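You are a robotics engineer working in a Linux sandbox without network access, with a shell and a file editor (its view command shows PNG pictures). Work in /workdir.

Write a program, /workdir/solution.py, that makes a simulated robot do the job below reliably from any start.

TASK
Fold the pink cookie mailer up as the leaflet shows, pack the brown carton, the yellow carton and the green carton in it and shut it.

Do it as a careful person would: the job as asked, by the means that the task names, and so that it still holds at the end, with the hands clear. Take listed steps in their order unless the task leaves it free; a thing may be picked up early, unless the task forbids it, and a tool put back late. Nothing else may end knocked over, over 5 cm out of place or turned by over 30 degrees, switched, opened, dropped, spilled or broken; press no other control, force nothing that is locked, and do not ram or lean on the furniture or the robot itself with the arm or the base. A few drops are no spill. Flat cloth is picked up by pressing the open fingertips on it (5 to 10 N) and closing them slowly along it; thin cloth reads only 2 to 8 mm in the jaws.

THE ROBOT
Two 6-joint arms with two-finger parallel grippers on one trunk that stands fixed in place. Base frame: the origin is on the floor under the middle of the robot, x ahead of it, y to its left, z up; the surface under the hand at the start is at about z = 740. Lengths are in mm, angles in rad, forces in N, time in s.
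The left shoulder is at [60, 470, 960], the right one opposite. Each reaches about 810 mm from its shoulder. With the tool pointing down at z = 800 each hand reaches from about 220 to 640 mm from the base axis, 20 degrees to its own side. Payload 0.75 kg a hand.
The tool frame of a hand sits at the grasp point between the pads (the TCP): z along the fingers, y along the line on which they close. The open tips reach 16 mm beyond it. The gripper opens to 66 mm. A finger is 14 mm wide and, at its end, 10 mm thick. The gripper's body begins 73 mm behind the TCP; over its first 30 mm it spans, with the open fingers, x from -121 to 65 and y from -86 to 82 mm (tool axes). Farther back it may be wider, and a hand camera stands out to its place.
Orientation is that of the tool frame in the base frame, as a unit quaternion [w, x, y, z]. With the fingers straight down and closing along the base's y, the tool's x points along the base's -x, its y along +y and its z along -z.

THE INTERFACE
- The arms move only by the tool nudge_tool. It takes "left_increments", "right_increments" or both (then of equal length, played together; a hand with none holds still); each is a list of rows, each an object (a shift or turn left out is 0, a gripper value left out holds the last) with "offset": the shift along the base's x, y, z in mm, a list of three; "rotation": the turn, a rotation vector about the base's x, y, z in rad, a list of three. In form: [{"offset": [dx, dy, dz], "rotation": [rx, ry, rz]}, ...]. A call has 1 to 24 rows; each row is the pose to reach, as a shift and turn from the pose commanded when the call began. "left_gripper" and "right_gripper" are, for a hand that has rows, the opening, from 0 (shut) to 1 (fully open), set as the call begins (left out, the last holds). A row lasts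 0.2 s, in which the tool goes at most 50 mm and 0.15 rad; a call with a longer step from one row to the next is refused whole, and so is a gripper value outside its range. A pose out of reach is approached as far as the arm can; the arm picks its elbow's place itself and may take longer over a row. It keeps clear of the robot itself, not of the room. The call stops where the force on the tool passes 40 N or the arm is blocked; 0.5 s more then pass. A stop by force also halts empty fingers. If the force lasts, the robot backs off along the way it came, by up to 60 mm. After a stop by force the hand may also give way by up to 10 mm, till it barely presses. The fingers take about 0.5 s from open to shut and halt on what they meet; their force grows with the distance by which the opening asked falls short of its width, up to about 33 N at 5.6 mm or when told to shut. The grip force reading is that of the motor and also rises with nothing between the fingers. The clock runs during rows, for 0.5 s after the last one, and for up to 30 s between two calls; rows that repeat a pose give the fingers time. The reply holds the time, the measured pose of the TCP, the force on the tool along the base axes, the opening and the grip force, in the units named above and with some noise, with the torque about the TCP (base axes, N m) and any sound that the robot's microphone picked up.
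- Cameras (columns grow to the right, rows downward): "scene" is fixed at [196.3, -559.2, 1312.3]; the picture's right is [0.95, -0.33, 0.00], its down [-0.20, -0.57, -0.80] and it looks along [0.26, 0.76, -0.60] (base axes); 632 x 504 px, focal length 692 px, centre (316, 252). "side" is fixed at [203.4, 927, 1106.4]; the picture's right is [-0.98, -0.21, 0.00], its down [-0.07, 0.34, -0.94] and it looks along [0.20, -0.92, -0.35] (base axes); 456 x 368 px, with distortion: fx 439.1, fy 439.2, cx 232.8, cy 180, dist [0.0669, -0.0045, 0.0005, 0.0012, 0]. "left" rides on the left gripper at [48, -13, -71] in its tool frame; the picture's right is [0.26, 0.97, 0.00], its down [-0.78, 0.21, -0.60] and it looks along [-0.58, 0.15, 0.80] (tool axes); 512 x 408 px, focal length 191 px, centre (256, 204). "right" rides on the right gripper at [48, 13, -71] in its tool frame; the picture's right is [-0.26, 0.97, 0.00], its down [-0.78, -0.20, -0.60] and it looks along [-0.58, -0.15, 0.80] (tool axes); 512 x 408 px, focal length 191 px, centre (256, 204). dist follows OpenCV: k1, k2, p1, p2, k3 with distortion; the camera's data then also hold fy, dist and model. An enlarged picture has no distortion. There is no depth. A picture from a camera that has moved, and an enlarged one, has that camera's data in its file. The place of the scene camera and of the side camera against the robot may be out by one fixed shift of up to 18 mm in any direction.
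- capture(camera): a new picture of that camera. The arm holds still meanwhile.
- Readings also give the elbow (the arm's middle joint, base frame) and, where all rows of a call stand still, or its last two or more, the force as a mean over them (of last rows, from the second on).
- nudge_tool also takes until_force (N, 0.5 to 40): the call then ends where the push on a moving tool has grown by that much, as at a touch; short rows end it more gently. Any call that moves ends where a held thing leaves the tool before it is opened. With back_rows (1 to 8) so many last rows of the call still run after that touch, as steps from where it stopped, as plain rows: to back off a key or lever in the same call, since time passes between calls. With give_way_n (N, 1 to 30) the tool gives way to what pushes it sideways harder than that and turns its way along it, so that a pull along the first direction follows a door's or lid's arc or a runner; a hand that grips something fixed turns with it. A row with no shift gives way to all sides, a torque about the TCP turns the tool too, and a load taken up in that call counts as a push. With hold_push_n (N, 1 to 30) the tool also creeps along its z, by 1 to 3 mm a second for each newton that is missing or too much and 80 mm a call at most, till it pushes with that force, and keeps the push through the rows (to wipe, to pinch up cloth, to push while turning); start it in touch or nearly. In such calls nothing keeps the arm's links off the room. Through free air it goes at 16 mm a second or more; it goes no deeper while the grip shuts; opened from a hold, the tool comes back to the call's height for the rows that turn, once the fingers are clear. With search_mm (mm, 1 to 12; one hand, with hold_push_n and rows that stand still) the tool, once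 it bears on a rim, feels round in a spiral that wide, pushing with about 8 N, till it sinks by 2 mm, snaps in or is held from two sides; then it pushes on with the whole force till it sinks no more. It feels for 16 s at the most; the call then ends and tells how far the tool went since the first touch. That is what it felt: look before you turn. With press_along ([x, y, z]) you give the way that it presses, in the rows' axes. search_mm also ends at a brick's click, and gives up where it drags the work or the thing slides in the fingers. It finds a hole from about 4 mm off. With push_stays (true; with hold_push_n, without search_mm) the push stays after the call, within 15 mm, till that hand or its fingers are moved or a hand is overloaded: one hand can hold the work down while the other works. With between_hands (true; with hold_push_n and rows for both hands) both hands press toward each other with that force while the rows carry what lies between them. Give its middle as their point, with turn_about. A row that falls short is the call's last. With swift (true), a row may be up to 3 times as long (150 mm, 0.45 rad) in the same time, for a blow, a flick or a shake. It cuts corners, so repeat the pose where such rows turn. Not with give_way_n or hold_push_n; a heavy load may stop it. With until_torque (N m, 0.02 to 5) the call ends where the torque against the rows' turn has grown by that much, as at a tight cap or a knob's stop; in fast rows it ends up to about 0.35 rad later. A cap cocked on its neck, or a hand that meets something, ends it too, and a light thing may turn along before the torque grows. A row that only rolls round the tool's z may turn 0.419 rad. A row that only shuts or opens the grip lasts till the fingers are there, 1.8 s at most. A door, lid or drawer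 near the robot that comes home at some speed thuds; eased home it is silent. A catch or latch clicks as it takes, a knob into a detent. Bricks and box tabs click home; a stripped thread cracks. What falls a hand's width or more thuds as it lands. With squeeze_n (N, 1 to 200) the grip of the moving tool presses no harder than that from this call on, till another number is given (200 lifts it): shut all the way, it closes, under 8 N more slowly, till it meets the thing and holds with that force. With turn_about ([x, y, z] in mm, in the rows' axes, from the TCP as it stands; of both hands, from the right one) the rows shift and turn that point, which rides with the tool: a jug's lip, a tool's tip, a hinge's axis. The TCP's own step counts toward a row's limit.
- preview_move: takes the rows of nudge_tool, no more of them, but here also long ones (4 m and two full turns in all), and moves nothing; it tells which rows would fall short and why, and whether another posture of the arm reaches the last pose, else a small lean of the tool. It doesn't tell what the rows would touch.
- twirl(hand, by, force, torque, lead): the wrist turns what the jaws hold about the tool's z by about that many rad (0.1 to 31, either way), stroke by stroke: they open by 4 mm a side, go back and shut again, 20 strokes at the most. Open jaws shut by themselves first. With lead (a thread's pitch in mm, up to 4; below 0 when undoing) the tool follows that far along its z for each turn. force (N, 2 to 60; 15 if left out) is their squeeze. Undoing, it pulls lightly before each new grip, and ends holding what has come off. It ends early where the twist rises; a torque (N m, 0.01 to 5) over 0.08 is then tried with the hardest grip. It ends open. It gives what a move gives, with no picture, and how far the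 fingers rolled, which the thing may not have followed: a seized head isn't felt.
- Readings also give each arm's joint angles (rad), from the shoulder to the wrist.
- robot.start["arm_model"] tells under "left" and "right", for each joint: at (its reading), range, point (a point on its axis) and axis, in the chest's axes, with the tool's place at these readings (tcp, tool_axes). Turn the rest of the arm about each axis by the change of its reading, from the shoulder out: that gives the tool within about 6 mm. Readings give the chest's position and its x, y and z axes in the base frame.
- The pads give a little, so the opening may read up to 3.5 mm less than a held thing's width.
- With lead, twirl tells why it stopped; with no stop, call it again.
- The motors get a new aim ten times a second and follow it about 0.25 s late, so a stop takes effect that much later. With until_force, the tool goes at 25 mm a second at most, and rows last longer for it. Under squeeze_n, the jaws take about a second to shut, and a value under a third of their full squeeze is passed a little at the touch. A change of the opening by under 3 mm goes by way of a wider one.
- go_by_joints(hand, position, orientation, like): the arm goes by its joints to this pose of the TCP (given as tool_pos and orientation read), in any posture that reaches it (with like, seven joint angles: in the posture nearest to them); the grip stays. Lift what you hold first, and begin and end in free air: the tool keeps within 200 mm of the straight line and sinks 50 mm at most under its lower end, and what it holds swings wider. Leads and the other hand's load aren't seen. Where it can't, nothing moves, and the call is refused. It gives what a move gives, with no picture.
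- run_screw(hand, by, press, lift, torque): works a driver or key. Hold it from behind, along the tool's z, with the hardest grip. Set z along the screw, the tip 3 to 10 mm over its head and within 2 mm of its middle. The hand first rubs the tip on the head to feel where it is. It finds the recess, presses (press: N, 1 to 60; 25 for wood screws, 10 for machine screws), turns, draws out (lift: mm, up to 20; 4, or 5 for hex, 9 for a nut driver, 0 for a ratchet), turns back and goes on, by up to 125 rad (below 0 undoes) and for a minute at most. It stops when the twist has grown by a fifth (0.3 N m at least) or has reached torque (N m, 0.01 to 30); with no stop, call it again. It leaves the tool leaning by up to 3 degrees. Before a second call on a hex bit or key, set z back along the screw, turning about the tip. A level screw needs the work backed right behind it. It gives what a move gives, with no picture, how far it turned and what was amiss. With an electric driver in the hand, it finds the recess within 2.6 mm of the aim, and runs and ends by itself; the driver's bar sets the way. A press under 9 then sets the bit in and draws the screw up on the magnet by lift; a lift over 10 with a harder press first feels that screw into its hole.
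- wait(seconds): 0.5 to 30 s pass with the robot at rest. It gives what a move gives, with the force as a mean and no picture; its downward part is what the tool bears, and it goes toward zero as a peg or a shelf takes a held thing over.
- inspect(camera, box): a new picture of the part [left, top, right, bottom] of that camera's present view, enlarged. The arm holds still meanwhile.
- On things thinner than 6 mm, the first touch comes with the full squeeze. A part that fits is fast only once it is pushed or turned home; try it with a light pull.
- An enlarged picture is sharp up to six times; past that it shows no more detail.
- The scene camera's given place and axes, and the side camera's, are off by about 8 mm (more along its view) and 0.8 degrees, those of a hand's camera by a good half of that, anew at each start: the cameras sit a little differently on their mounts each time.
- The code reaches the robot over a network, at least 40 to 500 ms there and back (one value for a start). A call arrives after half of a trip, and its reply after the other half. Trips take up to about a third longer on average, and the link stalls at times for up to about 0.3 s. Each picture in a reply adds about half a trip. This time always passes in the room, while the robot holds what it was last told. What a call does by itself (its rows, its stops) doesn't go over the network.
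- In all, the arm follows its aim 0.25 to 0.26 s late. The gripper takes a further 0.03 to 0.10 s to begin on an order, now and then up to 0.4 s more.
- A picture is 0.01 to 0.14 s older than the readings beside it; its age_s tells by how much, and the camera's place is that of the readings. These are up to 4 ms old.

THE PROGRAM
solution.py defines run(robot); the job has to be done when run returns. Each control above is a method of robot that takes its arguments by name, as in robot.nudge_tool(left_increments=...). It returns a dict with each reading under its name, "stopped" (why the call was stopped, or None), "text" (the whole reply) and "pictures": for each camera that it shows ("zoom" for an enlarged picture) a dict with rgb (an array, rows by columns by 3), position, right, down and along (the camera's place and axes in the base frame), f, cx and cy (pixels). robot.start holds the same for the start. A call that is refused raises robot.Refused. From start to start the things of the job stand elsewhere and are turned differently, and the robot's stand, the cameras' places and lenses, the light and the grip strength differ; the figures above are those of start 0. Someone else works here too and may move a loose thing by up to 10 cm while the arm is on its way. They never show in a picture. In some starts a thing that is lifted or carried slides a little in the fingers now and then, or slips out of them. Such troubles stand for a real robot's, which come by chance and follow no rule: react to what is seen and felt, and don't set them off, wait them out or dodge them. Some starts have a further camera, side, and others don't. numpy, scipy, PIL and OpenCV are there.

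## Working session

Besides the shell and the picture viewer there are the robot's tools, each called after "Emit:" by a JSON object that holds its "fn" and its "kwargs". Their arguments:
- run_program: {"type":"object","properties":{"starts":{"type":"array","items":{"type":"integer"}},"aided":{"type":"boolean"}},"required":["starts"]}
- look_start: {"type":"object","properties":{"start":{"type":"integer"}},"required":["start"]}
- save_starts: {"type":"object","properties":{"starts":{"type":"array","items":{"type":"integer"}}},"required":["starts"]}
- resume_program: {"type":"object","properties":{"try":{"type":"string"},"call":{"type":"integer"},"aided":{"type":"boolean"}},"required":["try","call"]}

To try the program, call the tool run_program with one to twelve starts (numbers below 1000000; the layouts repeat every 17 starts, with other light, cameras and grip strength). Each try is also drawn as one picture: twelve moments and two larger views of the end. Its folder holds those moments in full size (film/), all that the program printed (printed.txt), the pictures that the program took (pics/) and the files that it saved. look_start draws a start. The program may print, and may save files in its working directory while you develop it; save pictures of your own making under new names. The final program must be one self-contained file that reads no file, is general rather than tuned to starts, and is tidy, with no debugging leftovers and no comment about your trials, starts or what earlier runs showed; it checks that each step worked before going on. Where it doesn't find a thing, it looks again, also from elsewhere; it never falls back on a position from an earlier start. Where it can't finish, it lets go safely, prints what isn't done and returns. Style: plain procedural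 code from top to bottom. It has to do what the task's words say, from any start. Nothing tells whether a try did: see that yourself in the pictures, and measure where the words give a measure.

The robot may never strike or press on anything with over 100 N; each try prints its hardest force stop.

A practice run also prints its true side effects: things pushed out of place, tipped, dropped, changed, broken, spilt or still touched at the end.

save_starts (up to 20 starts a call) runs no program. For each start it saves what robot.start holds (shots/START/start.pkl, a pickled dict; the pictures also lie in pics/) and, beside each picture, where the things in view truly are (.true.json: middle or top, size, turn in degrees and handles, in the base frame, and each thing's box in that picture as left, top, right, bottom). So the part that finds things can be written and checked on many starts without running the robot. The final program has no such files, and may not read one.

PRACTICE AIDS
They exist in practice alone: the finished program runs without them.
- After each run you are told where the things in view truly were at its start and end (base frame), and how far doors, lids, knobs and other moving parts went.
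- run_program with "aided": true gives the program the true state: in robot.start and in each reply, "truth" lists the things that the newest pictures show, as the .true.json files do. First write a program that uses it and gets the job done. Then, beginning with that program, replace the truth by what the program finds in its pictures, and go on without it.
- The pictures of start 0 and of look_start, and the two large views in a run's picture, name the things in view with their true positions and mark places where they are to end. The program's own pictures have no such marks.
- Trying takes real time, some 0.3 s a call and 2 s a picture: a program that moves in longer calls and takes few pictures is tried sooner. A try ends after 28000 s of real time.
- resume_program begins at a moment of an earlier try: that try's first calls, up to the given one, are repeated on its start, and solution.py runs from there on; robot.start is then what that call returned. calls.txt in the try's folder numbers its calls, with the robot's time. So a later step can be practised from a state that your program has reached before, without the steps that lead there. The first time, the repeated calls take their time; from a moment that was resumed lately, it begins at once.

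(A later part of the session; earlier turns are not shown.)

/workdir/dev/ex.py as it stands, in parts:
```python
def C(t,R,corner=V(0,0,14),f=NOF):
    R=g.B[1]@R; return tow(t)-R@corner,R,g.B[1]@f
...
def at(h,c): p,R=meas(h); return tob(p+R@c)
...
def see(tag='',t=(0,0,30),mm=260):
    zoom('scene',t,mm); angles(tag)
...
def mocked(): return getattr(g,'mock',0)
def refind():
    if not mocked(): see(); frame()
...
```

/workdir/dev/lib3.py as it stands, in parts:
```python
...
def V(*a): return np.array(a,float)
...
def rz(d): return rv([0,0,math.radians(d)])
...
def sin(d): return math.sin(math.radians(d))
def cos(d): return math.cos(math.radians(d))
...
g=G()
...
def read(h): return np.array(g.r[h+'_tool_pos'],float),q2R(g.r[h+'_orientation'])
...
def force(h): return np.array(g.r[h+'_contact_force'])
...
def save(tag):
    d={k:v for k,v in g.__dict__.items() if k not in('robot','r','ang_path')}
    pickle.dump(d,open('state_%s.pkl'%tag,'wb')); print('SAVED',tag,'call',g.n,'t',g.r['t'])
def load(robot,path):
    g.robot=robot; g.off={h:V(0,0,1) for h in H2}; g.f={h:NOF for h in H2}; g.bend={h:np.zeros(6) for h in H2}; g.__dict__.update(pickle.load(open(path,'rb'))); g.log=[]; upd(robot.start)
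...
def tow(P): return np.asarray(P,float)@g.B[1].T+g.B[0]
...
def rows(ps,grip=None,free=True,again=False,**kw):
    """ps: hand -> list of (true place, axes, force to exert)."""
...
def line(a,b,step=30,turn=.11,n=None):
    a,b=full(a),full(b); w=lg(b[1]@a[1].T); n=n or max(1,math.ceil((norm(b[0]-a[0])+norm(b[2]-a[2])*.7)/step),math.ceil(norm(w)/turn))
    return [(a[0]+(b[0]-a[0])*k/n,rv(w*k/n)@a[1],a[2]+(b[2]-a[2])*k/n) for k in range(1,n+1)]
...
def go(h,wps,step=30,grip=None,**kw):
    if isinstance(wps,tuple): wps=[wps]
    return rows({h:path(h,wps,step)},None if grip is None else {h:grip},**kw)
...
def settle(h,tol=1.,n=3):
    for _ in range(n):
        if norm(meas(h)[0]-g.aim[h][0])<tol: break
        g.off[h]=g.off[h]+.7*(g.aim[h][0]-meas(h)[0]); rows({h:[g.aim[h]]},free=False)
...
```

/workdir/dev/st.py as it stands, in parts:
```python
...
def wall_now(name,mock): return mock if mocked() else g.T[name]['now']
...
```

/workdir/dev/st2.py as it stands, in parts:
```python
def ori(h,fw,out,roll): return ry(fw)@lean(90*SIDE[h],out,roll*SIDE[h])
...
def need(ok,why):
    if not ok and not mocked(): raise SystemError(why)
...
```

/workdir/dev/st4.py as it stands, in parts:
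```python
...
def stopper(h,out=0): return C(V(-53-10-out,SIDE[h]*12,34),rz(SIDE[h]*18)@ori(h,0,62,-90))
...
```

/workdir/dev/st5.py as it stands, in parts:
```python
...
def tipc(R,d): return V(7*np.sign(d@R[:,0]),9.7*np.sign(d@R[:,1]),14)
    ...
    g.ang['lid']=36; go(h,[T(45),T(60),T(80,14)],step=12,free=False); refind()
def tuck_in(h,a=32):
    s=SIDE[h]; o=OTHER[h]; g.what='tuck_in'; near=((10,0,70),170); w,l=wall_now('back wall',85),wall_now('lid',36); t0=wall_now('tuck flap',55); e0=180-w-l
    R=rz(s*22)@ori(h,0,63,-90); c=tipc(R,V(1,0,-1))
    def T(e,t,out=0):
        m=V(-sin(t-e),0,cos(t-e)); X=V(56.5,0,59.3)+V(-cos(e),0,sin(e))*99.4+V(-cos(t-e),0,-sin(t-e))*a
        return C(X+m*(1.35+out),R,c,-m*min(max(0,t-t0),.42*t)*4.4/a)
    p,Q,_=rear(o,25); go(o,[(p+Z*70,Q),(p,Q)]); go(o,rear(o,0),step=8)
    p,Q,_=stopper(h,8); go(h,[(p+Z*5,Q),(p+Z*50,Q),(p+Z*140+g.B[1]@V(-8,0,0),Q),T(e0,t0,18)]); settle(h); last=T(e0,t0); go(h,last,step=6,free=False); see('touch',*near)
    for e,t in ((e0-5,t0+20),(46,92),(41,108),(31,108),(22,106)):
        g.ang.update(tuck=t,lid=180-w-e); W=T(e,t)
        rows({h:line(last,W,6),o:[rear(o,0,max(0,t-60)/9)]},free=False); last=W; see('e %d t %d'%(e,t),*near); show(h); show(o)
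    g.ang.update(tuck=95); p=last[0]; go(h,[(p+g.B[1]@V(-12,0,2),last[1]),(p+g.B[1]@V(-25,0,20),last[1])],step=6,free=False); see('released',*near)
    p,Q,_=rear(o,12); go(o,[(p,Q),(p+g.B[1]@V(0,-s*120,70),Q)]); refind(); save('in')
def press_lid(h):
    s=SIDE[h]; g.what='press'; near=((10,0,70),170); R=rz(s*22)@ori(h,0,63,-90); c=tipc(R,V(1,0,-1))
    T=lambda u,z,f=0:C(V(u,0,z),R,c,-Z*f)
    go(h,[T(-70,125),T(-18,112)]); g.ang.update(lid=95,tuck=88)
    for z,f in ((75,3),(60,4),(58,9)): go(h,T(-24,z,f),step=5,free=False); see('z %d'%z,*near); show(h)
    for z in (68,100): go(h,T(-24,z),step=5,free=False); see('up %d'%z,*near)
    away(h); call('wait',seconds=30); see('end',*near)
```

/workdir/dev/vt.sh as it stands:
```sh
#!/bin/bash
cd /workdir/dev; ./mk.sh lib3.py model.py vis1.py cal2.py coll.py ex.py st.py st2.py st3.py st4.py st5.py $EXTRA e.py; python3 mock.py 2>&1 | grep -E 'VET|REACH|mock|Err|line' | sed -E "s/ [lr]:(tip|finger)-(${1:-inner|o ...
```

```bash
cd /workdir/dev; python3 - <<'EOF'
s=open('st5.py').read()
i=s.index('def tuck_in'); j=s.index('def press_lid')
s=s[:i]+'''def rear2(h,out=0,f=0):
    R=rz(-SIDE[h]*30)@ori(h,0,54,-90); return C(V(54.5+out,0,17),R,tipc(R,V(-1,0,-1)),f=V(-f,0,0))
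def tuck_in(h,a=36):
    s=SIDE[h]; o=OTHER[h]; g.what='tuck_in'; near=((10,0,70),170); w,l=wall_now('back wall',85),wall_now('lid',36); t0=wall_now('tuck flap',55); e0=180-w-l
    R=rz(s*22)@ori(h,0,63,-90); c=tipc(R,V(1,0,-1)); cr=tipc(rz(s*30)@ori(o,0,54,-90),V(-1,0,-1))
    def T(e,t,out=0):
        m=V(-sin(t-e),0,cos(t-e)); X=V(51.4+58*cos(np.interp(t,[t0,90],[w,86])),0,59.3)+V(-cos(e),0,sin(e))*99.4+V(-cos(t-e),0,-sin(t-e))*np.interp(t,[t0,90],[a,a-3])
        return C(X+m*(1.35+out),R,c,-m*min(max(0,t-t0),.42*t)*4.4/a)
    p,Q,_=rear2(o,25); go(o,[(p+Z*80,Q),(p,Q)]); go(o,rear2(o,0),step=8); stop=rear2(o)
    p,Q,_=stopper(h,8); go(h,[(p+Z*5,Q),(p+Z*50,Q),(p+Z*140+g.B[1]@V(-8,0,0),Q),T(e0,t0,18)]); settle(h); last=T(e0,t0); go(h,last,step=6,free=False); see('touch',*near)
    for e,t in (((e0+41)/2,t0+2),(41,t0+5),(39,78),(39,95),(38,109),(30,109),(23,107)):
        g.ang.update(tuck=t,lid=180-w-e); W=T(e,t)
        rows({h:line(last,W,6),o:[(*stop[:2],g.B[1]@V(-max(0,t-60)/8,0,0))]},free=False); last=W; see('e %d t %d'%(e,t),*near); d=at(o,cr)[0]-54.5; print('   ',at(h,c),g.B[1].T@force(h),d)
        if t>70 and not mocked(): g.B=(tow(V(d,0,0)),g.B[1])
    g.ang.update(tuck=95); p=last[0]; go(h,[(p+g.B[1]@V(-12,0,2),last[1]),(p+g.B[1]@V(-22,0,25),last[1])],step=6,free=False); see('released',*near)
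    p,Q,_=rear2(o,12); go(o,[(p,Q),(p+g.B[1]@V(0,-s*120,70),Q)]); refind(); save('in')
'''+s[j:]
s=s.replace("go(h,[T(-70,125),T(-18,112)])","go(h,[T(-70,135),T(-18,125)])")
open('st5.py','w').write(s)
EOF
cat > e.py <<'EOF'
def main(robot):
    load(robot,'/workdir/runs/099_start12/state_low.pkl'); g.leaf=600; refind(); need(g.T['lid']['now']>20,'replay')
    tuck_in('left'); need(g.T['lid']['now']>60 and g.T['tuck flap']['now']>80,'in'); press_lid('left')
EOF
./vt.sh 'wing|outer|inner|top|tuck|lid'; head -8 ../runs/099_start12/printed.txt
```

```text
   REACH 369 tuck_in right 4 5 [0.62, 1.19, 0.81, 1.02, 1.14, -1.93]
   VET 370 tuck_in r:rail-lid -8@3/4 r:rail-wingR -8@3/4 r:rail-back -2@3/4 r:rail-outerR -2@3/4 r:tip-back -2@3/4 r:finger-back -4@3/4 r:rail-bearR 0@3/4 r:rail-topR -2@3/4
   REACH 370 tuck_in right 0 4 [0.63, 1.17, 0.86, 1.03, 1.12, -1.95]
   VET 374 tuck_in r:tip-back -2@0/4 r:finger-back -4@0/4 r:rail-back -2@0/4 r:rail-lid -5@0/4 r:rail-bearR 0@0/4 r:rail-wingR -4@0/4 r:rail-outerR -2@0/4 r:rail-topR -2@0/4
   VET 376 tuck_in r:tip-back -2@0/4 r:finger-back -4@0/4 r:rail-back -2@0/4 r:rail-lid -1@0/4 r:rail-bearR 0@0/4 r:rail-wingR -1@0/4 r:rail-outerR -2@0/4 r:rail-topR -2@0/4
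   VET 378 tuck_in r:tip-back -2@0/3 r:finger-back -4@0/3 r:rail-back -2@0/3 r:rail-lid 0@0/3 r:rail-bearR 0@0/3 r:rail-wingR 1@0/3 r:rail-outerR -2@0/3 r:rail-topR -2@0/3
   VET 380 tuck_in r:tip-back -2@0/2 r:finger-back -4@0/2 r:rail-back -2@0/2 r:rail-lid 0@0/2 r:rail-bearR 0@0/2 r:rail-wingR 1@0/2 r:rail-outerR -2@0/2 r:rail-topR -2@0/2
   VET 382 tuck_in r:tip-back -2@0/2 r:finger-back -4@0/2 r:rail-back -2@0/2 r:rail-lid 1@0/2 r:rail-bearR 0@0/2 r:rail-wingR 1@0/2 r:rail-outerR -2@0/2 r:rail-topR -2@0/2
   VET 384 tuck_in r:tip-back -2@0/3 r:finger-back -4@0/3 r:rail-back -2@0/3 r:rail-lid 2@0/3 r:rail-bearR 0@0/3 r:rail-outerR -2@0/3 r:rail-topR -2@0/3
   VET 386 tuck_in r:tip-back -2@0/3 r:finger-back -4@0/3 r:rail-back -2@0/3 r:rail-lid 2@0/3 r:rail-bearR 0@0/3 r:rail-outerR -2@0/3 r:rail-topR -2@0/3
   VET 390 tuck_in r:rail-back 2@0/6 r:rail-outerR 1@0/6 r:rail-topR 3@0/6
   VET 396 press l:finger-front 1@1/2
mock time 43 s, calls 405
298  ANG bw=86? fw=90? lbe=89 lfe=89 liw=85 low=90 lwt=95 rbe=89 rfe=89 riw=89 row=90 rwt=91 [371.0, 24.0, 741.0] 0.0 0
359  ANG bw=84? fw=90? llw=93 rlw=95 tf=53? [375.0, 22.0, 741.0] -1.0 0
SAVED wingR call 359 t 791.9
367 e 33 ANG bw=91 fw=91 llw=93 lid=53 rlw=95 tf=53 [381.0, 21.0, 744.0] -5.0 3
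367  r tip [ -6.2  10.5 111. ] err [-0.7  3.   2.5] F [2.3 2.2 3.1] w 0.0 24.8 
369  ANG bw=91 fw=91 llw=93 lid=26 rlw=95 tf=53 [376.0, 22.0, 741.0] -7.0 0
SAVED low call 369 t 821.2
377 touch ANG bw=91 fw=91 llw=93 lid=26 rlw=95 tf=53 [376.0, 22.0, 741.0] -7.0 0
```

```bash
cd /workdir/dev; for par in "24 48 14 20" "26 44 10 22" "22 54 20 24" "28 46 16 22"; do set -- $par; cp st5.py /tmp/st5.bak; sed -i "s/R=rz(-SIDE\[h\]\*30)@ori(h,0,54,-90); return C(V(54.5+out,0,17)/R=rz(-SIDE[h]*$1)@ori(h,0,$2,-90); return C(V(54.5+out,SIDE[h]*$3,$4)/; s/return C(X+m\*(1.35+out),R,c,-m\*min/return C(X+m*(1.35+out)-V(0,s*$3,0),R,c,-m*min/" st5.py; echo "== $par"; ./vt.sh 'wing|outer|inner|top|tuck|lid' | cut -c1-150 | sed -n '1,3p;8,14p'; cp /tmp/st5.bak st5.py; done
```

```text
== 24 48 14 20
   VET 369 tuck_in r:rail-lid 0@4/5 r:rail-wingR 1@4/5
   VET 370 tuck_in r:rail-lid -7@3/4 r:rail-wingR -7@3/4 r:finger-back -7@3/4 r:tip-back -3@3/4 r:plate-lid 1@3/4 r:plate-wingR 2@3/4
   VET 374 tuck_in r:tip-back -3@0/4 r:finger-back -7@0/4 r:rail-lid -4@0/4 r:rail-wingR -4@0/4
   VET 384 tuck_in r:tip-back -3@0/3 r:finger-back -7@0/3 l:rail-lid -3@2/3 l:rail-tuck -2@2/3 l:rail-wingL -0@2/3
   VET 386 tuck_in l:rail-lid -4@2/3 l:rail-tuck -3@2/3 r:tip-back -3@0/3 r:finger-back -7@0/3 l:rail-wingL -1@2/3
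   VET 388 tuck_in l:rail-lid -3@0/8 l:rail-tuck -2@0/8 l:rail-wingL -1@0/8
   VET 390 tuck_in r:finger-back 2@0/6
   VET 396 press l:finger-front 1@1/2
mock time 43 s, calls 405
== 26 44 10 22
   VET 369 tuck_in r:rail-lid 1@4/5 r:rail-wingR 2@4/5
   VET 370 tuck_in r:rail-lid -11@3/4 r:rail-wingR -11@3/4 r:finger-back -6@3/4 r:tip-back -4@3/4 r:plate-lid -3@3/4 r:plate-wingR -2@3/4
   VET 374 tuck_in r:tip-back -4@0/4 r:finger-back -6@0/4 r:rail-lid -7@0/4 r:rail-wingR -7@0/4
   VET 384 tuck_in r:tip-back -4@0/3 r:finger-back -6@0/3 l:rail-lid -4@2/3 l:rail-tuck 1@2/3 l:rail-wingL 2@2/3
   VET 386 tuck_in l:rail-lid -4@2/3 r:tip-back -4@0/3 r:finger-back -6@0/3 l:rail-tuck -0@2/3 l:rail-wingL 0@2/3
   VET 388 tuck_in l:rail-lid -3@0/8 l:rail-tuck 2@0/8 l:rail-wingL 2@0/8
   VET 390 tuck_in r:finger-back 2@0/6
   VET 396 press l:finger-front 1@1/2
mock time 43 s, calls 405
== 22 54 20 24
   VET 370 tuck_in r:tip-back -3@3/4 r:finger-back -6@3/4 r:rail-lid 2@3/4 r:rail-wingR 2@3/4
   VET 374 tuck_in r:tip-back -3@0/4 r:finger-back -6@0/4
   VET 376 tuck_in r:tip-back -3@0/4 r:finger-back -6@0/4
   VET 386 tuck_in l:rail-lid -3@2/3 l:rail-tuck -4@2/3 r:tip-back -3@0/3 r:finger-back -6@0/3 l:rail-wingL 1@2/3
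   VET 388 tuck_in l:rail-lid -3@0/8 l:rail-tuck -3@0/8 l:rail-wingL 1@2/8
   VET 396 press l:finger-front 1@1/2
mock time 43 s, calls 405
== 28 46 16 22
   VET 370 tuck_in r:rail-lid -5@3/4 r:rail-wingR -5@3/4 r:tip-back -4@3/4 r:finger-back -6@3/4
   VET 374 tuck_in r:tip-back -4@0/4 r:finger-back -6@0/4 r:rail-lid -0@0/4 r:rail-wingR -0@0/4
   VET 376 tuck_in r:tip-back -4@0/4 r:finger-back -6@0/4
   VET 386 tuck_in l:rail-lid -3@2/3 l:rail-tuck -4@2/3 r:tip-back -4@0/3 r:finger-back -6@0/3 l:rail-wingL -0@2/3
   VET 388 tuck_in l:rail-lid -3@0/8 l:rail-tuck -3@0/8 l:rail-wingL -0@1/8
   VET 390 tuck_in r:finger-back 3@0/6
   VET 396 press l:finger-front 1@1/2
mock time 43 s, calls 405
```

```bash
cd /workdir/dev; sed -i "s/R=rz(-SIDE\[h\]\*30)@ori(h,0,54,-90); return C(V(54.5+out,0,17)/R=rz(-SIDE[h]*26)@ori(h,0,53,-90); return C(V(54.5+out,SIDE[h]*18,22)/; s/cr=tipc(rz(s\*30)@ori(o,0,54,-90)/cr=tipc(rz(s*26)@ori(o,0,53,-90)/; s/\[w,86\]/[w,88]/; s/(38,109),(30,109),(23,107)/(38,111),(30,111),(23,108)/" st5.py; ./vt.sh 'wing|outer|inner|top|tuck|lid|back' | cut -c1-150
```

```text
   VET 370 tuck_in r:rail-lid 2@3/4 r:rail-wingR 2@3/4
   VET 396 press l:finger-front 1@1/2
mock time 43 s, calls 405
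```

Emit:
{"fn": "resume_program", "kwargs": {"try": "099_start12", "call": 369, "aided": true}}

```text
start 12: the program ran to its end; ended at 852 s after 27 calls; force stops 0; side effects: order box flap is still touched; picture: runs/100_start12/film.png
truly, at the start (base frame, mm): pink cookie mailer middle [359.0, 110.0, 741.0], turned -81.0 degrees; brown carton middle [499.0, -126.0, 754.0], turned -180.0 degrees; pink cookie mailer inside top [363.0, 111.0, 743.0], turned -81.0 degrees; yellow carton middle [381.0, -163.0, 754.0], turned 39.0 degrees; green carton middle [273.0, -218.0, 754.0], turned 24.0 degrees; orange star disc middle [368.0, -436.0, 760.0], turned -90.0 degrees; blue clover disc middle [448.0, -436.0, 760.0], turned -90.0 degrees; pink cookie mailer right inner wall middle [386.0, -74.0, 741.0], turned to -0.0 degrees (shut 90.0, open 0.0); wooden disc rest middle [368.0, -436.0, 749.0], turned -90.0 degrees; yellow flower disc middle [288.0, -436.0, 760.0], turned -90.0 degrees; pink cookie mailer right wall top middle [382.0, -43.0, 741.0], turned to -0.0 degrees (shut 90.0, open 0.0); pink cookie mailer front wall middle [279.0, 99.0, 741.0], turned to 0.0 degrees (shut 90.0, open 0.0); red press knob middle [543.0, -436.0, 754.0], turned -90.0 degrees; pink cookie mailer left front ear middle [264.0, 210.0, 741.0], turned to -0.0 degrees (shut 90.0, open 0.0); pink cookie mailer right outer wall middle [377.0, -11.0, 741.0], turned to -0.0 degrees (shut 90.0, open 0.0); pink cookie mailer right front ear middle [297.0, -12.0, 741.0], turned to -0.0 degrees (shut 90.0, open 0.0)
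truly, at the end (base frame, mm): pink cookie mailer middle [362.0, 25.0, 741.0], turned -96.0 degrees; brown carton middle [487.0, -84.0, 754.0], turned -170.0 degrees; pink cookie mailer inside top [366.0, 25.0, 743.0], turned -96.0 degrees; yellow carton middle [498.0, -194.0, 754.0], turned 6.0 degrees; green carton middle [269.0, -226.0, 754.0], turned 31.0 degrees; pink cookie mailer tuck flap middle [316.0, 30.0, 839.0], turned to 86.6 degrees (shut 90.0, open 0.0); pink cookie mailer front wall middle [311.0, 31.0, 770.0], turned to 90.2 degrees (shut 90.0, open 0.0); pink cookie mailer lid middle [372.0, 24.0, 829.0], turned to 52.4 degrees (shut 90.0, open 0.0); pink cookie mailer left lid wing middle [368.0, 106.0, 812.0], turned to 93.1 degrees (shut 90.0, open 0.0); pink cookie mailer right lid wing middle [351.0, -54.0, 812.0], turned to 94.9 degrees (shut 90.0, open 0.0); pink cookie mailer left wall top middle [372.0, 115.0, 800.0], turned to 90.0 degrees (shut 90.0, open 0.0); pink cookie mailer right wall top middle [352.0, -65.0, 800.0], turned to 90.4 degrees (shut 90.0, open 0.0); pink cookie mailer left inner wall middle [371.0, 111.0, 771.0], turned to 89.3 degrees (shut 90.0, open 0.0); pink cookie mailer right outer wall middle [352.0, -68.0, 771.0], turned to 89.5 degrees (shut 90.0, open 0.0); pink cookie mailer left outer wall middle [372.0, 118.0, 771.0], turned to 89.5 degrees (shut 90.0, open 0.0); pink cookie mailer back wall middle [412.0, 20.0, 771.0], turned to 91.3 degrees (shut 90.0, open 0.0)
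truly, parts that move: pink cookie mailer right inner wall turns from 90 (shut) to 0 (open) degrees: -0 at the start, -0 to 89.5 on the way, 88.8 at the end; pink cookie mailer right wall top turns from 90 (shut) to 0 (open) degrees: -0 at the start, -0 to 91.9 on the way, 90.4 at the end; pink cookie mailer front wall turns from 90 (shut) to 0 (open) degrees: 0 at the start, 0 to 90.5 on the way, 90.2 at the end; pink cookie mailer left front ear turns from 90 (shut) to 0 (open) degrees: -0 at the start, -0 to 89.9 on the way, 89.4 at the end; pink cookie mailer right outer wall turns from 90 (shut) to 0 (open) degrees: -0 at the start, -0 to 90.4 on the way, 89.5 at the end; pink cookie mailer right front ear turns from 90 (shut) to 0 (open) degrees: -0 at the start, -0 to -0 on the way, -0 at the end; pink cookie mailer right lid wing turns from 90 (shut) to 0 (open) degrees: 0.8 at the start, -9.9 to 168.7 on the way, 94.9 at the end; pink cookie mailer left wall top turns from 90 (shut) to 0 (open) degrees: 94.7 at the start, 90 to 94.7 on the way, 90 at the end
370  ANG bw=91 fw=90 llw=93 lid=26 rlw=95 tf=53 [376.0, 21.0, 741.0] -7.0 0
377 touch ANG bw=91 fw=90 llw=93 lid=28 rlw=95 tf=53 [376.0, 21.0, 741.0] -8.0 0
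379 e 51 t 54 ANG bw=91 fw=90 llw=93 lid=36 rlw=95 tf=57 [376.0, 21.0, 741.0] -8.0 0
    [-46.3  -0.2 136.9] [ 0.9 -0.6  2.8] -0.6736491893105097
381 e 41 t 57 ANG bw=91 fw=90 llw=93 lid=46 rlw=95 tf=62 [376.0, 22.0, 741.0] -8.0 0
    [-58.6  -0.1 115.6] [ 0.6 -1.1  3.3] -0.8443571876133475
383 e 39 t 78 ANG bw=91 fw=90 llw=93 lid=47 rlw=95 tf=89 [375.0, 22.0, 741.0] -8.0 0
    [-50.8   0.5 100.4] [-4.2  3.   4. ] -3.1152805365327723
385 e 39 t 95 ANG bw=91 fw=90 llw=93 lid=46 rlw=95 tf=106 [374.0, 22.0, 741.0] -9.0 0
    [-40.3   0.9  95. ] [-5.7  2.4  4.2] -0.6013391404045763
387 e 38 t 111 ANG bw=91 fw=90 llw=93 lid=46 rlw=95 tf=125 [373.0, 23.0, 741.0] -9.0 0
    [-31.    1.6  91.3] [-7.2  2.1  5.5] -1.0802523997363664
389 e 30 t 111 ANG bw=91 fw=90 llw=93 lid=52 rlw=95 tf=123 [373.0, 23.0, 741.0] -9.0 0
    [-33.9   1.3  83.3] [-5.3  0.1  6.9] -0.39589278041896137
391 e 23 t 108 ANG bw=91 fw=90 llw=93 lid=63 rlw=95 tf=115 [373.0, 22.0, 743.0] -9.0 2
    [-39.5   0.6  68.6] [-7.4  3.9  7.7] 1.46052305366522
393 released ANG bw=91 fw=90 llw=93 lid=52 rlw=95 tf=88 [362.0, 25.0, 741.0] -6.0 0
395  ANG bw=91? fw=90 llw=93 lid=52 rlw=95 tf=87 [362.0, 25.0, 741.0] -6.0 0
SAVED in call 395 t 850.6
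ABORT in
395  l tip [-63.4  -7.7  97.3] err [-0.1 -0.3  0.8] F [ 2.5 -1.3 -3.2] w 0.4 26.2 
395  r tip [  83.1 -132.7   97.4] err [ 1.1  0.7 -0.1] F [ 4.1  2.6 -2.6] w 0.0 24.6 
396 abort ANG bw=91? fw=90 llw=93 lid=52 rlw=95 tf=87 [362.0, 25.0, 741.0] -6.0 0
```

```bash
cd /workdir/dev; python3 - <<'EOF'
s=open('st5.py').read()
s=s.replace("def tuck_in(h,a=36)","def tuck_in(h,a=33)").replace("[a,a-3]","[a,a]").replace("(39,78),(39,95),(38,111),(30,111),(23,108)","(39,72),(38,88),(37,103),(29,103),(22,102)")
s=s.replace("if t>70 and not mocked(): g.B","if t>70 and d>0 and not mocked(): g.B")
s=s.replace("go(h,[(p+g.B[1]@V(-12,0,2),last[1]),(p+g.B[1]@V(-22,0,25),last[1])],step=6,free=False); see('released',*near)","rows({h:line(last,(p+g.B[1]@V(-17,0,0),last[1]),n=6),o:line((*stop[:2],g.f[o]),stop,n=6)},free=False); see('released',*near); go(h,(p+g.B[1]@V(-28,0,15),last[1]),step=6,free=False)")
open('st5.py','w').write(s)
EOF
./vt.sh 'wing|outer|inner|top|tuck|lid|back' | cut -c1-150
```

```text
   VET 370 tuck_in r:rail-lid 2@3/4 r:rail-wingR 2@3/4
   VET 390 tuck_in l:plate-stand 8@3/4
   VET 397 press l:finger-front 1@1/2
mock time 44 s, calls 406
```

Emit:
{"fn": "resume_program", "kwargs": {"try": "099_start12", "call": 369, "aided": true}}

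```text
start 12: the program ran to its end; ended at 901 s after 42 calls; force stops 0; side effects: none; picture: runs/101_start12/film.png
truly, at the start (base frame, mm): pink cookie mailer middle [359.0, 110.0, 741.0], turned -81.0 degrees; brown carton middle [499.0, -126.0, 754.0], turned -180.0 degrees; pink cookie mailer inside top [363.0, 111.0, 743.0], turned -81.0 degrees; yellow carton middle [381.0, -163.0, 754.0], turned 39.0 degrees; green carton middle [273.0, -218.0, 754.0], turned 24.0 degrees; orange star disc middle [368.0, -436.0, 760.0], turned -90.0 degrees; blue clover disc middle [448.0, -436.0, 760.0], turned -90.0 degrees; pink cookie mailer right inner wall middle [386.0, -74.0, 741.0], turned to -0.0 degrees (shut 90.0, open 0.0); wooden disc rest middle [368.0, -436.0, 749.0], turned -90.0 degrees; yellow flower disc middle [288.0, -436.0, 760.0], turned -90.0 degrees; pink cookie mailer right wall top middle [382.0, -43.0, 741.0], turned to -0.0 degrees (shut 90.0, open 0.0); pink cookie mailer front wall middle [279.0, 99.0, 741.0], turned to 0.0 degrees (shut 90.0, open 0.0); red press knob middle [543.0, -436.0, 754.0], turned -90.0 degrees; pink cookie mailer left front ear middle [264.0, 210.0, 741.0], turned to -0.0 degrees (shut 90.0, open 0.0); pink cookie mailer right outer wall middle [377.0, -11.0, 741.0], turned to -0.0 degrees (shut 90.0, open 0.0); pink cookie mailer right front ear middle [297.0, -12.0, 741.0], turned to -0.0 degrees (shut 90.0, open 0.0)
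truly, at the end (base frame, mm): pink cookie mailer middle [377.0, 21.0, 741.0], turned -100.0 degrees; brown carton middle [487.0, -84.0, 754.0], turned -170.0 degrees; yellow carton middle [498.0, -194.0, 754.0], turned 6.0 degrees; green carton middle [269.0, -226.0, 754.0], turned 31.0 degrees; pink cookie mailer left wall top middle [392.0, 109.0, 800.0], turned to 90.0 degrees (shut 90.0, open 0.0); pink cookie mailer right wall top middle [362.0, -68.0, 800.0], turned to 90.4 degrees (shut 90.0, open 0.0); pink cookie mailer left lid wing middle [392.0, 100.0, 776.0], turned to 93.1 degrees (shut 90.0, open 0.0); pink cookie mailer left front ear middle [363.0, 114.0, 769.0], turned to 89.4 degrees (shut 90.0, open 0.0); pink cookie mailer right outer wall middle [361.0, -72.0, 771.0], turned to 89.5 degrees (shut 90.0, open 0.0); pink cookie mailer right lid wing middle [364.0, -59.0, 776.0], turned to 94.9 degrees (shut 90.0, open 0.0); pink cookie mailer right inner wall middle [362.0, -65.0, 771.0], turned to 88.8 degrees (shut 90.0, open 0.0); pink cookie mailer left inner wall middle [392.0, 106.0, 771.0], turned to 89.3 degrees (shut 90.0, open 0.0); pink cookie mailer left outer wall middle [393.0, 113.0, 771.0], turned to 89.5 degrees (shut 90.0, open 0.0); pink cookie mailer lid middle [377.0, 21.0, 797.0], turned to 91.3 degrees (shut 90.0, open 0.0); pink cookie mailer front wall middle [326.0, 29.0, 770.0], turned to 89.1 degrees (shut 90.0, open 0.0); pink cookie mailer tuck flap middle [329.0, 29.0, 769.0], turned to 88.2 degrees (shut 90.0, open 0.0)
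truly, parts that move: pink cookie mailer right inner wall turns from 90 (shut) to 0 (open) degrees: -0 at the start, -0 to 88.8 on the way, 88.8 at the end; pink cookie mailer right wall top turns from 90 (shut) to 0 (open) degrees: -0 at the start, -0 to 90.5 on the way, 90.4 at the end; pink cookie mailer front wall turns from 90 (shut) to 0 (open) degrees: 0 at the start, 0 to 90.5 on the way, 89.1 at the end; pink cookie mailer left front ear turns from 90 (shut) to 0 (open) degrees: -0 at the start, -0 to 89.4 on the way, 89.4 at the end; pink cookie mailer right outer wall turns from 90 (shut) to 0 (open) degrees: -0 at the start, -0 to 89.5 on the way, 89.5 at the end; pink cookie mailer right front ear turns from 90 (shut) to 0 (open) degrees: -0 at the start, -0 to -0 on the way, -0 at the end; pink cookie mailer lid turns from 90 (shut) to 0 (open) degrees: 26.1 at the start, 26 to 91.4 on the way, 91.3 at the end; pink cookie mailer tuck flap turns from 90 (shut) to 0 (open) degrees: 52.7 at the start, 52.7 to 121.1 on the way, 88.2 at the end
370  ANG bw=91 fw=90 llw=93 lid=26 rlw=95 tf=53 [376.0, 21.0, 741.0] -7.0 0
378 touch ANG bw=91 fw=90 llw=93 lid=28 rlw=95 tf=54 [376.0, 22.0, 741.0] -8.0 0
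380 e 51 t 54 ANG bw=91 fw=90 llw=93 lid=37 rlw=95 tf=57 [376.0, 22.0, 741.0] -8.0 0
    [-44.4   0.2 134.9] [ 0.6 -0.6  2.6] -0.9321354752487281
382 e 41 t 57 ANG bw=91 fw=90 llw=93 lid=47 rlw=95 tf=62 [376.0, 22.0, 742.0] -8.0 0
    [-56.3  -0.3 115.7] [ 1.2 -1.2  2.5] -1.8139557071076737
384 e 39 t 72 ANG bw=91 fw=90 llw=93 lid=48 rlw=95 tf=80 [376.0, 22.0, 741.0] -8.0 0
    [-52.8  -0.6 104.8] [-4.9  2.5  4.5] -2.028858959853771
386 e 38 t 88 ANG bw=91 fw=90 llw=93 lid=50 rlw=95 tf=99 [374.0, 22.0, 741.0] -9.0 0
    [-47.   -0.   94.8] [-6.1  1.1  5.2] -3.8323883480013876
388 e 37 t 103 ANG bw=91 fw=90 llw=93 lid=50 rlw=95 tf=121 [374.0, 23.0, 741.0] -9.0 0
    [-37.5   1.1  90.5] [-8.8  3.1  5.9] -4.2912562671267835
390 e 29 t 103 ANG bw=91 fw=90 llw=93 lid=57 rlw=95 tf=121 [374.0, 22.0, 742.0] -9.0 1
    [-39.3  -0.9  80.7] [-7.3  4.5  8.7] -3.784508057602906
392 e 22 t 102 ANG bw=91 fw=90 llw=93 lid=66 rlw=95 tf=115 [376.0, 21.0, 744.0] -10.0 3
    [-43.   -1.1  67.5] [-11.3   5.7   7.4] -0.7717904258425179
394 released ANG bw=91 fw=90 llw=93 lid=65 rlw=95 tf=106 [375.0, 22.0, 741.0] -10.0 0
397  ANG bw=91? fw=90 llw=93 lid=65 rlw=95 tf=106 [375.0, 22.0, 741.0] -10.0 0
SAVED in call 397 t 853.0
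400 z 75 ANG bw=91 fw=90 llw=93 lid=82 rlw=95 tf=97 [377.0, 21.0, 741.0] -10.0 0
400  l tip [-33.2  -6.1  77.2] err [-1.1  0.4 -3.8] F [ 0.8 -0.1  5. ] w 0.4 25.8 
402 z 60 ANG bw=91 fw=89 llw=93 lid=91 rlw=95 tf=88 [377.0, 21.0, 741.0] -10.0 0
402  l tip [-31.3  -6.8  63.3] err [ 0.7 -0.2 -2.8] F [-2.4  1.6  5. ] w 0.4 25.7 
404 z 58 ANG bw=91 fw=89 llw=93 lid=91 rlw=95 tf=88 [377.0, 21.0, 741.0] -10.0 0
404  l tip [-31.5  -6.7  63. ] err [ 0.5 -0.1 -1.1] F [ 1.4  0.3 12.5] w 0.4 25.6 
406 up 68 ANG bw=91 fw=89 llw=93 lid=91 rlw=95 tf=88 [377.0, 21.0, 741.0] -10.0 0
408 up 100 ANG bw=91 fw=89 llw=93 lid=91 rlw=95 tf=88 [377.0, 21.0, 741.0] -10.0 0
411 end ANG bw=91? fw=89 llw=93 lid=91 rlw=95 tf=88 [377.0, 21.0, 741.0] -10.0 0
```

```bash
cd /workdir/dev; cat vis1.py cal2.py; cat sheet.py sh.sh chk.py; ls ../shots/0 ../shots/0/pics; python3 -c "
import pickle
s=pickle.load(open('/workdir/shots/3/start.pkl','rb')); print(s.keys()); print({k:{a:(b if a!='rgb' else b.shape) for a,b in v.items()} for k,v in s['pictures'].items()})"
```

```text
from scipy.optimize import least_squares
def cam_axes(c): return np.array([c['right'],c['down'],c['along']])
def pinkness(rgb):
    f=cv2.GaussianBlur(rgb.astype(np.float32),(0,0),.7); return (f[...,0]+f[...,2]-2*f[...,1])/(f.sum(2)+150)
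def edge_hits(img,q,n,span,half=1.5):
    """strongest fall of img along n near each q: offset, strength, value before"""
    k=int(round(half*4)); s=np.arange(-span-half,span+half+.01,.25)
    m=sample(img,q[:,None]+n[:,None]*s[None,:,None]); d=m[:,:-2*k]-m[:,2*k:]
    j=d.argmax(1); i=np.arange(len(j))
    w=np.clip(d-.7*d[i,j][:,None],0,None)*(abs(np.arange(d.shape[1])-j[:,None])<8)
    return (w*s[k:-k]).sum(1)/(w.sum(1)+1e-9),d[i,j],m[i,j]
def in_view(c,X,q,m=3):
    H,W=c['rgb'].shape[:2]
    return ((X-c['position'])@c['along']>20)&(q[...,0]>m)&(q[...,0]<W-m)&(q[...,1]>m)&(q[...,1]<H-m)
def image_normals(c,X,T,N):
    q=proj(c,X); t=proj(c,X+T*.5)-q; n=np.stack([t[:,1],-t[:,0]],1)
    n*=np.sign((n*(proj(c,X+N*.5)-q)).sum(1))[:,None]
    return q,n/(np.linalg.norm(n,axis=1)[:,None]+1e-9)
def finger_offset(c,p,R,w):
    """where the fingertips truly are in the camera's view: shift in tool axes"""
    Y=-cv2.GaussianBlur(c['rgb'].astype(np.float32).mean(2),(0,0),.7); X=[];T=[];N=[]
    for s in (1,-1):
        a=V(4.9,s*(w/2+1.2),15); b=V(4.9,s*w/2,15); d=V(-4.9,s*w/2,15)
        for P0,P1 in ((a+V(*FS[:2],-1)*[1,s,1]*11,a),(b,d),(d,d+V(*FS[2:],-1)*[1,s,1]*16)):
            t=(P1-P0)/np.linalg.norm(P1-P0)
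            for k in np.linspace(.08,.92,10): X.append(P0+(P1-P0)*k); T.append(t); N.append(X[-1]-V(0,s*(w/2+3.5),6))
    X,T,N=(np.array(v)@R.T for v in (X,T,N)); X+=p; z=c['f']/190
    def score(o):
        q,n=image_normals(c,X+R@o,T,N); return np.minimum(sample(Y,(q-2.2*z*n)[None])-sample(Y,(q+2.2*z*n)[None]),40).mean()
    side=R.T@np.array([c['right'],c['down'],c['along']]).T
    o=max((side@V(a,b,d) for a in np.arange(-10,10.1,1.25) for b in np.arange(-10,10.1,1.25) for d in (-6,0,6)),key=score)
    for span in (3,1.5,1):
        q,n=image_normals(c,X+R@o,T,N); off,st,_=edge_hits(Y,q,n,span*z); ok=(st>12)&in_view(c,X,q); tgt=q+n*off[:,None]
        r=least_squares(lambda x:((proj(c,X+R@x)-tgt)*n).sum(1)[ok]/z,o,loss='cauchy',f_scale=.3); o=r.x
    return o,(abs(r.fun)<.5).sum()/len(X),np.median(abs(r.fun))
FS=[.204,.452,-.398,.105]
PT=np.array([r[1] for r in RIM if not r[3]]); NR=np.array([r[2] for r in RIM if not r[3]]); TG=np.cross(NR,[0,0,1])
def fit_flat(c,R,t,coarse=9):
    M=pinkness(c['rgb']); Y=c['rgb'].astype(np.float32).mean(2); C=c['position']
    dark=Y<.45*np.median(Y[M>.06]) if (M>.06).any() else Y<60
    dark=cv2.dilate(cv2.morphologyEx(dark.astype(np.uint8),cv2.MORPH_OPEN,np.ones((9,9))),np.ones((5,5))).astype(np.float32)
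    starts=[(R,t)]
    if coarse:
        S=cv2.GaussianBlur(np.where(dark>0,0,np.where((M>.035),1.,-1.)).astype(np.float32),(0,0),2)
        Xi=(PT-NR*6)[::2]@R.T+t; Xo=(PT+NR*8)[::2]@R.T+t; ks=np.arange(-coarse,coarse+.1,1.5); A=cam_axes(c); piv=C+60*c['along']
        W=np.radians([(a,b,d) for a in ks for b in ks for d in ks[::2]])@A; Q=Rot.from_rotvec(W).as_matrix()
        def val(X):
            X=np.einsum('kij,nj->kni',Q,X-C)+C; q=proj(c,X); return sample(S,q)*in_view(c,X,q)
        a,b=val(Xi),val(Xo); sc=(np.minimum(a,-b)).sum(1); starts=[]
        for k in np.argsort(-sc)[:3]: starts.append((Q[k]@R,Q[k]@(t-C)+C))
    best=None
    for R,t in starts:
        for sp in (10,7,5,3,2,1.5):
            X=PT@R.T+t; q,n=image_normals(c,X,TG@R.T,NR@R.T); off,st,before=edge_hits(M,q,n,sp); tgt=q+n*off[:,None]
            ok=in_view(c,X,q)&(st>.025)&(before>.04)&(sample(dark,tgt[None])[0]<.5)
            if ok.sum()<20: break
            cen=X[ok].mean(0); Xk=X[ok]-cen
            r=least_squares(lambda x:np.r_[((proj(c,Xk@rv(x[3:]/200).T+cen+x[:3])-tgt[ok])*n[ok]).sum(1),x*.02],np.zeros(6),loss='cauchy',f_scale=max(.4,sp/5))
            Qk=rv(r.x[3:]/200); R=Qk@R; t=Qk@(t-cen)+cen+r.x[:3]
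        else:
            good=(abs(r.fun[:-6])<.6).sum()
            if best is None or good>best[2]:
                J=r.jac[:-6]; best=(R,t,good,ok.sum(),J,cen)
    return best
def finger_marks(w):
    X=[];T=[];N=[]
    for s in (1,-1):
        a=V(4.9,s*(w/2+1.2),15); b=V(4.9,s*w/2,15); d=V(-4.9,s*w/2,15)
        for P0,P1 in ((a+V(*FS[:2],-1)*[1,s,1]*11,a),(b,d),(d,d+V(*FS[2:],-1)*[1,s,1]*16)):
            t=(P1-P0)/np.linalg.norm(P1-P0)
            for k in np.linspace(.08,.92,10): X.append(P0+(P1-P0)*k); T.append(t); N.append(X[-1]-V(0,s*(w/2+3.5),6))
    return np.array(X),np.array(T),np.array(N)
def blank_hits(c,R,t,span):
    M=pinkness(c['rgb']); Y=c['rgb'].astype(np.float32).mean(2)
    dark=Y<.45*np.median(Y[M>.06]) if (M>.06).any() else Y<60
    dark=cv2.dilate(cv2.morphologyEx(dark.astype(np.uint8),cv2.MORPH_OPEN,np.ones((9,9))),np.ones((5,5))).astype(np.float32)
    X=PT@R.T+t; q,n=image_normals(c,X,TG@R.T,NR@R.T); off,st,before=edge_hits(M,q,n,span); tgt=q+n*off[:,None]
    ok=in_view(c,X,q)&(st>.025)&(before>.04)&(sample(dark,tgt[None])[0]<.5)
    return PT[ok],n[ok],tgt[ok]
def finger_hits(c,p,R,w):
    o=finger_offset(c,p,R,w)[0]; X,T,N=finger_marks(w); z=c['f']/190
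    Y=-cv2.GaussianBlur(c['rgb'].astype(np.float32).mean(2),(0,0),.7)
    W=(X+o)@R.T+p; q,n=image_normals(c,W,T@R.T,N@R.T); off,st,_=edge_hits(Y,q,n,z); ok=(st>12)&in_view(c,W,q)
    return X[ok],n[ok]/z,(q+n*off[:,None])[ok]
SIG=np.r_[.015,.015,.015,.05,.05,.08,5,5,5,.01,.01,.01,1,1,1.5]
def bundle(views):
    t0,R0=g.B
    def res(x):
        out=[x[:15]/SIG*.7,x[15:30]/SIG*.7,x[30:]/V(50,50,2,20)*.7]; Rb=rz(x[33])@R0; tb=t0+x[30:33]
        for v in views:
            k=x[:15] if v['h']=='left' else x[15:30]; c=hand_cam(v['h'],v['q'],v['c'],k); X,n,tgt=v['hits']
            t,R=tfk(v['h'],v['q'],k) if v['fing'] else (tb,Rb)
            out.append(((proj(c,X@R.T+t)-tgt)*n).sum(1)*(1 if v['fing'] else .5))
        return np.concatenate(out)
    r=least_squares(res,np.r_[g.k['left'],g.k['right'],0,0,0,0],loss='soft_l1',f_scale=.5,x_scale=np.r_[SIG,SIG,10,10,2,1],max_nfev=25); x=r.x
    g.k={'left':x[:15],'right':x[15:30]}; g.B=(t0+x[30:33],rz(x[33])@R0)
    for h in H2: g.aim[h]=meas(h)
    print('bundle',np.median(abs(r.fun))*2,x[30:]); [print('  ',k[:6]*1000,k[6:9],k[9:12]*1000,k[12:]) for k in g.k.values()]
def snap(h,box=None):
    r=cap(h) if box is None else call('inspect',camera=h,box=box)
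    return hand_cam(h,jq(h),list(r['pictures'].values())[0],g.k[h])
def feasible(h,p,R,q=None,m=.12):
    q=tik(h,p,R,g.q[h] if q is None else q); rg=g.range[h]
    return norm(tfk(h,q)[0]-p)<.2 and (q>rg[:,0]+m).all() and (q<rg[:,1]-m).all() and q[2]>.3
def park(h): return V(330,SIDE[h]*380,1010),DOWN
def calibrate():
    rng=np.random.default_rng(1); views=[]
    for h in H2:
        s=SIDE[h]; go(OTHER[h],park(OTHER[h])); go(h,(V(330,s*100+30,960),DOWN))
        for tilt,lean,roll in [(0,0,0),(40,10,40),(15,-30,85),(-20,10,60),(10,-40,0),(45,-15,-40),(15,15,-85),(-15,-25,-50)]:
            for tries in range(2000):
                j=rng.normal(size=3)*tries/30
                R=rx(-s*(tilt+j[0]))@ry(lean+j[1])@rz(s*roll+j[2])@DOWN
                p=g.B[0]+V(rng.uniform(-80,100),s*rng.uniform(-80,220),rng.uniform(100,140))
                pts=[p+R@V(x,y,z) for x,y,z in [(-125,0,-110),(-125,0,-150),(65,0,-70),(0,90,-73),(0,-90,-73),(0,0,-220),(0,33,15),(0,-33,15)]]
                if any(a[2]<800 or (a[0]<230 and a[2]<890) or a[0]>590 for a in pts): continue
                c=p+R@g.mount[h][0]; d=R@V(-.3,s*.08,.95); hit=tob(c+d*(740-c[2])/d[2])
                if -50<hit[0]<150 and abs(hit[1])<130 and solve(h,p,R) is not None and solve(h,p,R)[4]>.3: break
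            goj(h,(p,R)); c=snap(h); q=jq(h); b=fit_flat(c,g.B[1],g.B[0])
            if b: views.append(dict(h=h,q=q,c=c,fing=0,hits=blank_hits(c,b[0],b[1],1.5)))
            if tilt in (0,10): views.append(dict(h=h,q=q,c=c,fing=1,hits=finger_hits(c,*meas(h),g.r[h+'_grip_width'])))
        c=snap(h,[170,120,345,260]); views.append(dict(h=h,q=jq(h),c=c,fing=1,hits=finger_hits(c,*meas(h),g.r[h+'_grip_width'])))
        goj(h,(V(330,s*100+30,960),DOWN))
    bundle(views)
def overlay(c,name,ang={},hands=()):
    im=cv2.resize(c['rgb'],None,fx=2,fy=2,interpolation=cv2.INTER_CUBIC)[...,::-1].copy(); F=panel_frames(ang)
    def poly(X,col):
        X=np.concatenate([np.linspace(a,b,max(2,int(norm(a-b)/3))) for a,b in zip(X,np.roll(X,-1,0))]); ok=(X-c['position'])@c['along']>10
        for q in proj(c,X[ok])*2: cv2.circle(im,(int(np.clip(q[0],-9,9999)),int(np.clip(q[1],-9,9999))),1,col,-1)
    for n,p in PANELS.items(): poly(tow(np.array([V(*a,T_CARD) for a in p[3]])@F[n][0].T+F[n][1]),(0,255,0))
    for h in hands:
        p,R=meas(h); w=g.r[h+'_grip_width']/2
        for s in (1,-1): poly(np.array([V(7,s*w,13.8),V(-7,s*w,13.8),V(-7,s*(w+9.7),13.8),V(7,s*(w+9.7),13.8)])@R.T+p,(0,255,255))
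    cv2.imwrite('ov_%s.png'%name,im)
import sys
from PIL import Image, ImageDraw
def sheet(files,out,cols=3,w=632,labels=None):
    ims=[Image.open(f).convert('RGB') for f in files]
    h=max(int(i.height*w/i.width) for i in ims)
    rows=(len(ims)+cols-1)//cols
    S=Image.new('RGB',(cols*w,rows*h))
    for k,i in enumerate(ims):
        i=i.resize((w,int(i.height*w/i.width)),Image.LANCZOS)
        d=ImageDraw.Draw(i); d.text((3,3),labels[k] if labels else '/'.join(files[k].split('/')[-3:]),fill=(255,255,0))
        S.paste(i,((k%cols)*w,(k//cols)*h))
    S.save(out)
if __name__=='__main__':
    sheet(sys.argv[4:],sys.argv[1],int(sys.argv[2]),int(sys.argv[3]))
#!/bin/bash
# sheet of the pictures of the newest (or given) run: sh.sh cols width [run] [pattern]
cd /workdir; d=${3:-$(ls -d runs/*/ | tail -1)}; python3 dev/sheet.py v/a.png ${1:-4} ${2:-400} $(ls $d/pics/*${4:-}*.png | grep -v '/000_' | tail -${5:-24})
import dis,builtins,types,sys
src=open('/workdir/solution.py').read(); code=compile(src,'solution.py','exec'); ns={}; exec(code,ns)
def walk(c):
    for i in dis.get_instructions(c):
        if i.opname=='LOAD_GLOBAL' and i.argval not in ns and not hasattr(builtins,i.argval): print('UNDEFINED',i.argval,'in',c.co_name)
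    for k in c.co_consts:
        if isinstance(k,types.CodeType): walk(k)
walk(code)
../shots/0:
pics
start.pkl

../shots/0/pics:
000_left.json
000_left.png
000_left.true.json
000_right.json
000_right.png
000_right.true.json
000_scene.json
000_scene.png
000_scene.true.json
000_side.json
000_side.png
000_side.true.json
dict_keys(['stopped', 'text', 't', 'left_tool_pos', 'left_orientation', 'left_contact_force', 'left_wrist_torque', 'left_grip_width', 'left_grasp_force', 'left_joint angles', 'left_elbow', 'right_tool_pos', 'right_orientation', 'right_contact_force', 'right_wrist_torque', 'right_grip_width', 'right_grasp_force', 'right_joint angles', 'right_elbow', 'chest position', 'chest axes', 'pictures', 'arm_model'])
{'scene': {'position': array([ 195.9,  785.6, 1315.2]), 'right': array([-0.9693, -0.246 ,  0.    ]), 'down': array([-0.1536,  0.6053, -0.781 ]), 'along': array([ 0.1922, -0.757 , -0.6245]), 'f': 615.9, 'cx': 316.0, 'cy': 252.0, 'age_s': 0.026, 'rgb': (504, 632, 3)}, 'right': {'position': array([ 299.2,  -54.4, 1076.8]), 'right': array([ 0.2542,  0.9671, -0.015 ]), 'down': array([ 0.7817, -0.1963,  0.5919]), 'along': array([ 0.5695, -0.1622, -0.8059]), 'f': 190.6, 'cx': 256.0, 'cy': 204.0, 'age_s': 0.032, 'rgb': (408, 512, 3)}, 'left': {'position': array([ 326.7,  171.8, 1093.3]), 'right': array([-0.2553,  0.9668,  0.0095]), 'down': array([0.7812, 0.2004, 0.5913]), 'along': array([ 0.5698,  0.1584, -0.8065]), 'f': 190.6, 'cx': 256.0, 'cy': 204.0, 'age_s': 0.042, 'rgb': (408, 512, 3)}, 'side': {'position': array([-179.7, 1454.8, 1463.2]), 'right': array([-0.9294, -0.3692,  0.    ]), 'down': array([-0.1427,  0.3592, -0.9223]), 'along': array([ 0.3405, -0.8571, -0.3865]), 'f': 497.7, 'cx': 232.8, 'cy': 180.0, 'fy': 497.9, 'dist': array([ 0.0669, -0.0045,  0.0005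,  0.0012,  0.    ]), 'model': 'radial', 'age_s': 0.028, 'rgb': (368, 456, 3)}}
```

```bash
cd /workdir/dev; python3 - <<'EOF'
import pickle,numpy as np
from PIL import Image,ImageDraw
ims=[]
for i in range(17):
    s=pickle.load(open(f'/workdir/shots/{i}/start.pkl','rb')); c=s['pictures']['scene']
    print(i,np.round(c['position']),np.round(c['along'],2),round(c['f']),c['rgb'].shape,'side' in s['pictures'] and np.round(s['pictures']['side']['position']), s['left_tool_pos'],s['right_tool_pos'])
    im=Image.fromarray(c['rgb']).resize((316,252)); ImageDraw.Draw(im).text((3,3),str(i),fill='yellow'); ims.append(im)
S=Image.new('RGB',(316*5,252*4))
for i,im in enumerate(ims): S.paste(im,(316*(i%5),252*(i//5)))
S.save('/workdir/v/a.png')
EOF
```

```text
0 [ 196. -559. 1312.] [ 0.26  0.76 -0.6 ] 692 (504, 632, 3) [ 203.  927. 1106.] [394.8, 310.2, 989.6] [280.8, -73.0, 1043.8]
1 [ 705.  434. 1512.] [-0.43 -0.41 -0.8 ] 503 (504, 632, 3) [  96. 1146. 1235.] [372.7, 189.9, 1005.2] [331.4, -125.9, 983.3]
2 [ 210.  731. 1387.] [ 0.3  -0.69 -0.65] 551 (504, 632, 3) [ 221. -692. 1151.] [376.8, 180.0, 985.3] [271.5, -101.0, 1063.3]
3 [ 196.  786. 1315.] [ 0.19 -0.76 -0.62] 616 (504, 632, 3) [-180. 1455. 1463.] [374.9, 186.0, 1022.0] [347.0, -68.6, 1004.2]
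4 [ 573.  671. 1373.] [-0.23 -0.73 -0.64] 567 (504, 632, 3) [ 278. -664. 1191.] [313.2, 166.2, 1059.2] [317.8, -156.9, 1029.0]
5 [ 280.  674. 1405.] [ 0.13 -0.73 -0.67] 503 (504, 632, 3) [ 100. -664. 1216.] [338.7, 103.2, 1013.4] [334.4, -116.2, 1038.4]
6 [  77.  734. 1313.] [ 0.32 -0.78 -0.55] 578 (504, 632, 3) [ 251. -744. 1091.] [332.6, 122.4, 997.4] [268.7, -107.7, 1061.9]
7 [ 649.  357. 1612.] [-0.33 -0.39 -0.86] 606 (504, 632, 3) [ 166.  839. 1054.] [341.1, 95.2, 1020.3] [385.5, -161.5, 982.9]
8 [ 312.  661. 1407.] [ 0.14 -0.73 -0.67] 533 (504, 632, 3) [ 127. -687. 1181.] [337.3, 106.4, 991.4] [270.0, -106.1, 1075.5]
9 [ 176.  665. 1394.] [ 0.18 -0.72 -0.67] 539 (504, 632, 3) [ 554. -750. 1112.] [346.8, 70.7, 991.7] [372.4, -190.5, 967.1]
10 [   22. -1349.  1662.] [ 0.2   0.84 -0.5 ] 692 (504, 632, 3) [ 155. -759. 1176.] [333.2, 119.9, 1032.8] [373.3, -262.5, 1019.5]
11 [ 219. -608. 1476.] [ 0.17  0.66 -0.73] 667 (504, 632, 3) [ -17. 1060. 1328.] [345.7, 77.2, 984.5] [266.3, -115.0, 1070.5]
12 [ 106.  686. 1377.] [ 0.38 -0.68 -0.62] 589 (504, 632, 3) [-242. -481. 1219.] [267.0, 114.0, 1070.0] [382.7, -246.6, 991.5]
13 [ 259. -478. 1526.] [ 0.31  0.53 -0.79] 662 (504, 632, 3) [ 118.  760. 1205.] [341.6, 91.3, 995.7] [266.6, -112.2, 1070.9]
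14 [ 127.  715. 1349.] [ 0.4  -0.66 -0.63] 692 (504, 632, 3) [ 213. -724. 1082.] [380.2, 174.4, 987.7] [273.9, -95.0, 1066.7]
15 [ 177.  890. 1667.] [ 0.23 -0.66 -0.72] 692 (504, 632, 3) [ 194. -709. 1051.] [273.0, 99.4, 1064.4] [400.0, -121.3, 970.9]
16 [-108.  933. 2173.] [ 0.35 -0.5  -0.8 ] 692 (504, 632, 3) [ 387.  931. 1068.] [446.6, 320.9, 1016.4] [342.1, -91.2, 1001.9]
```

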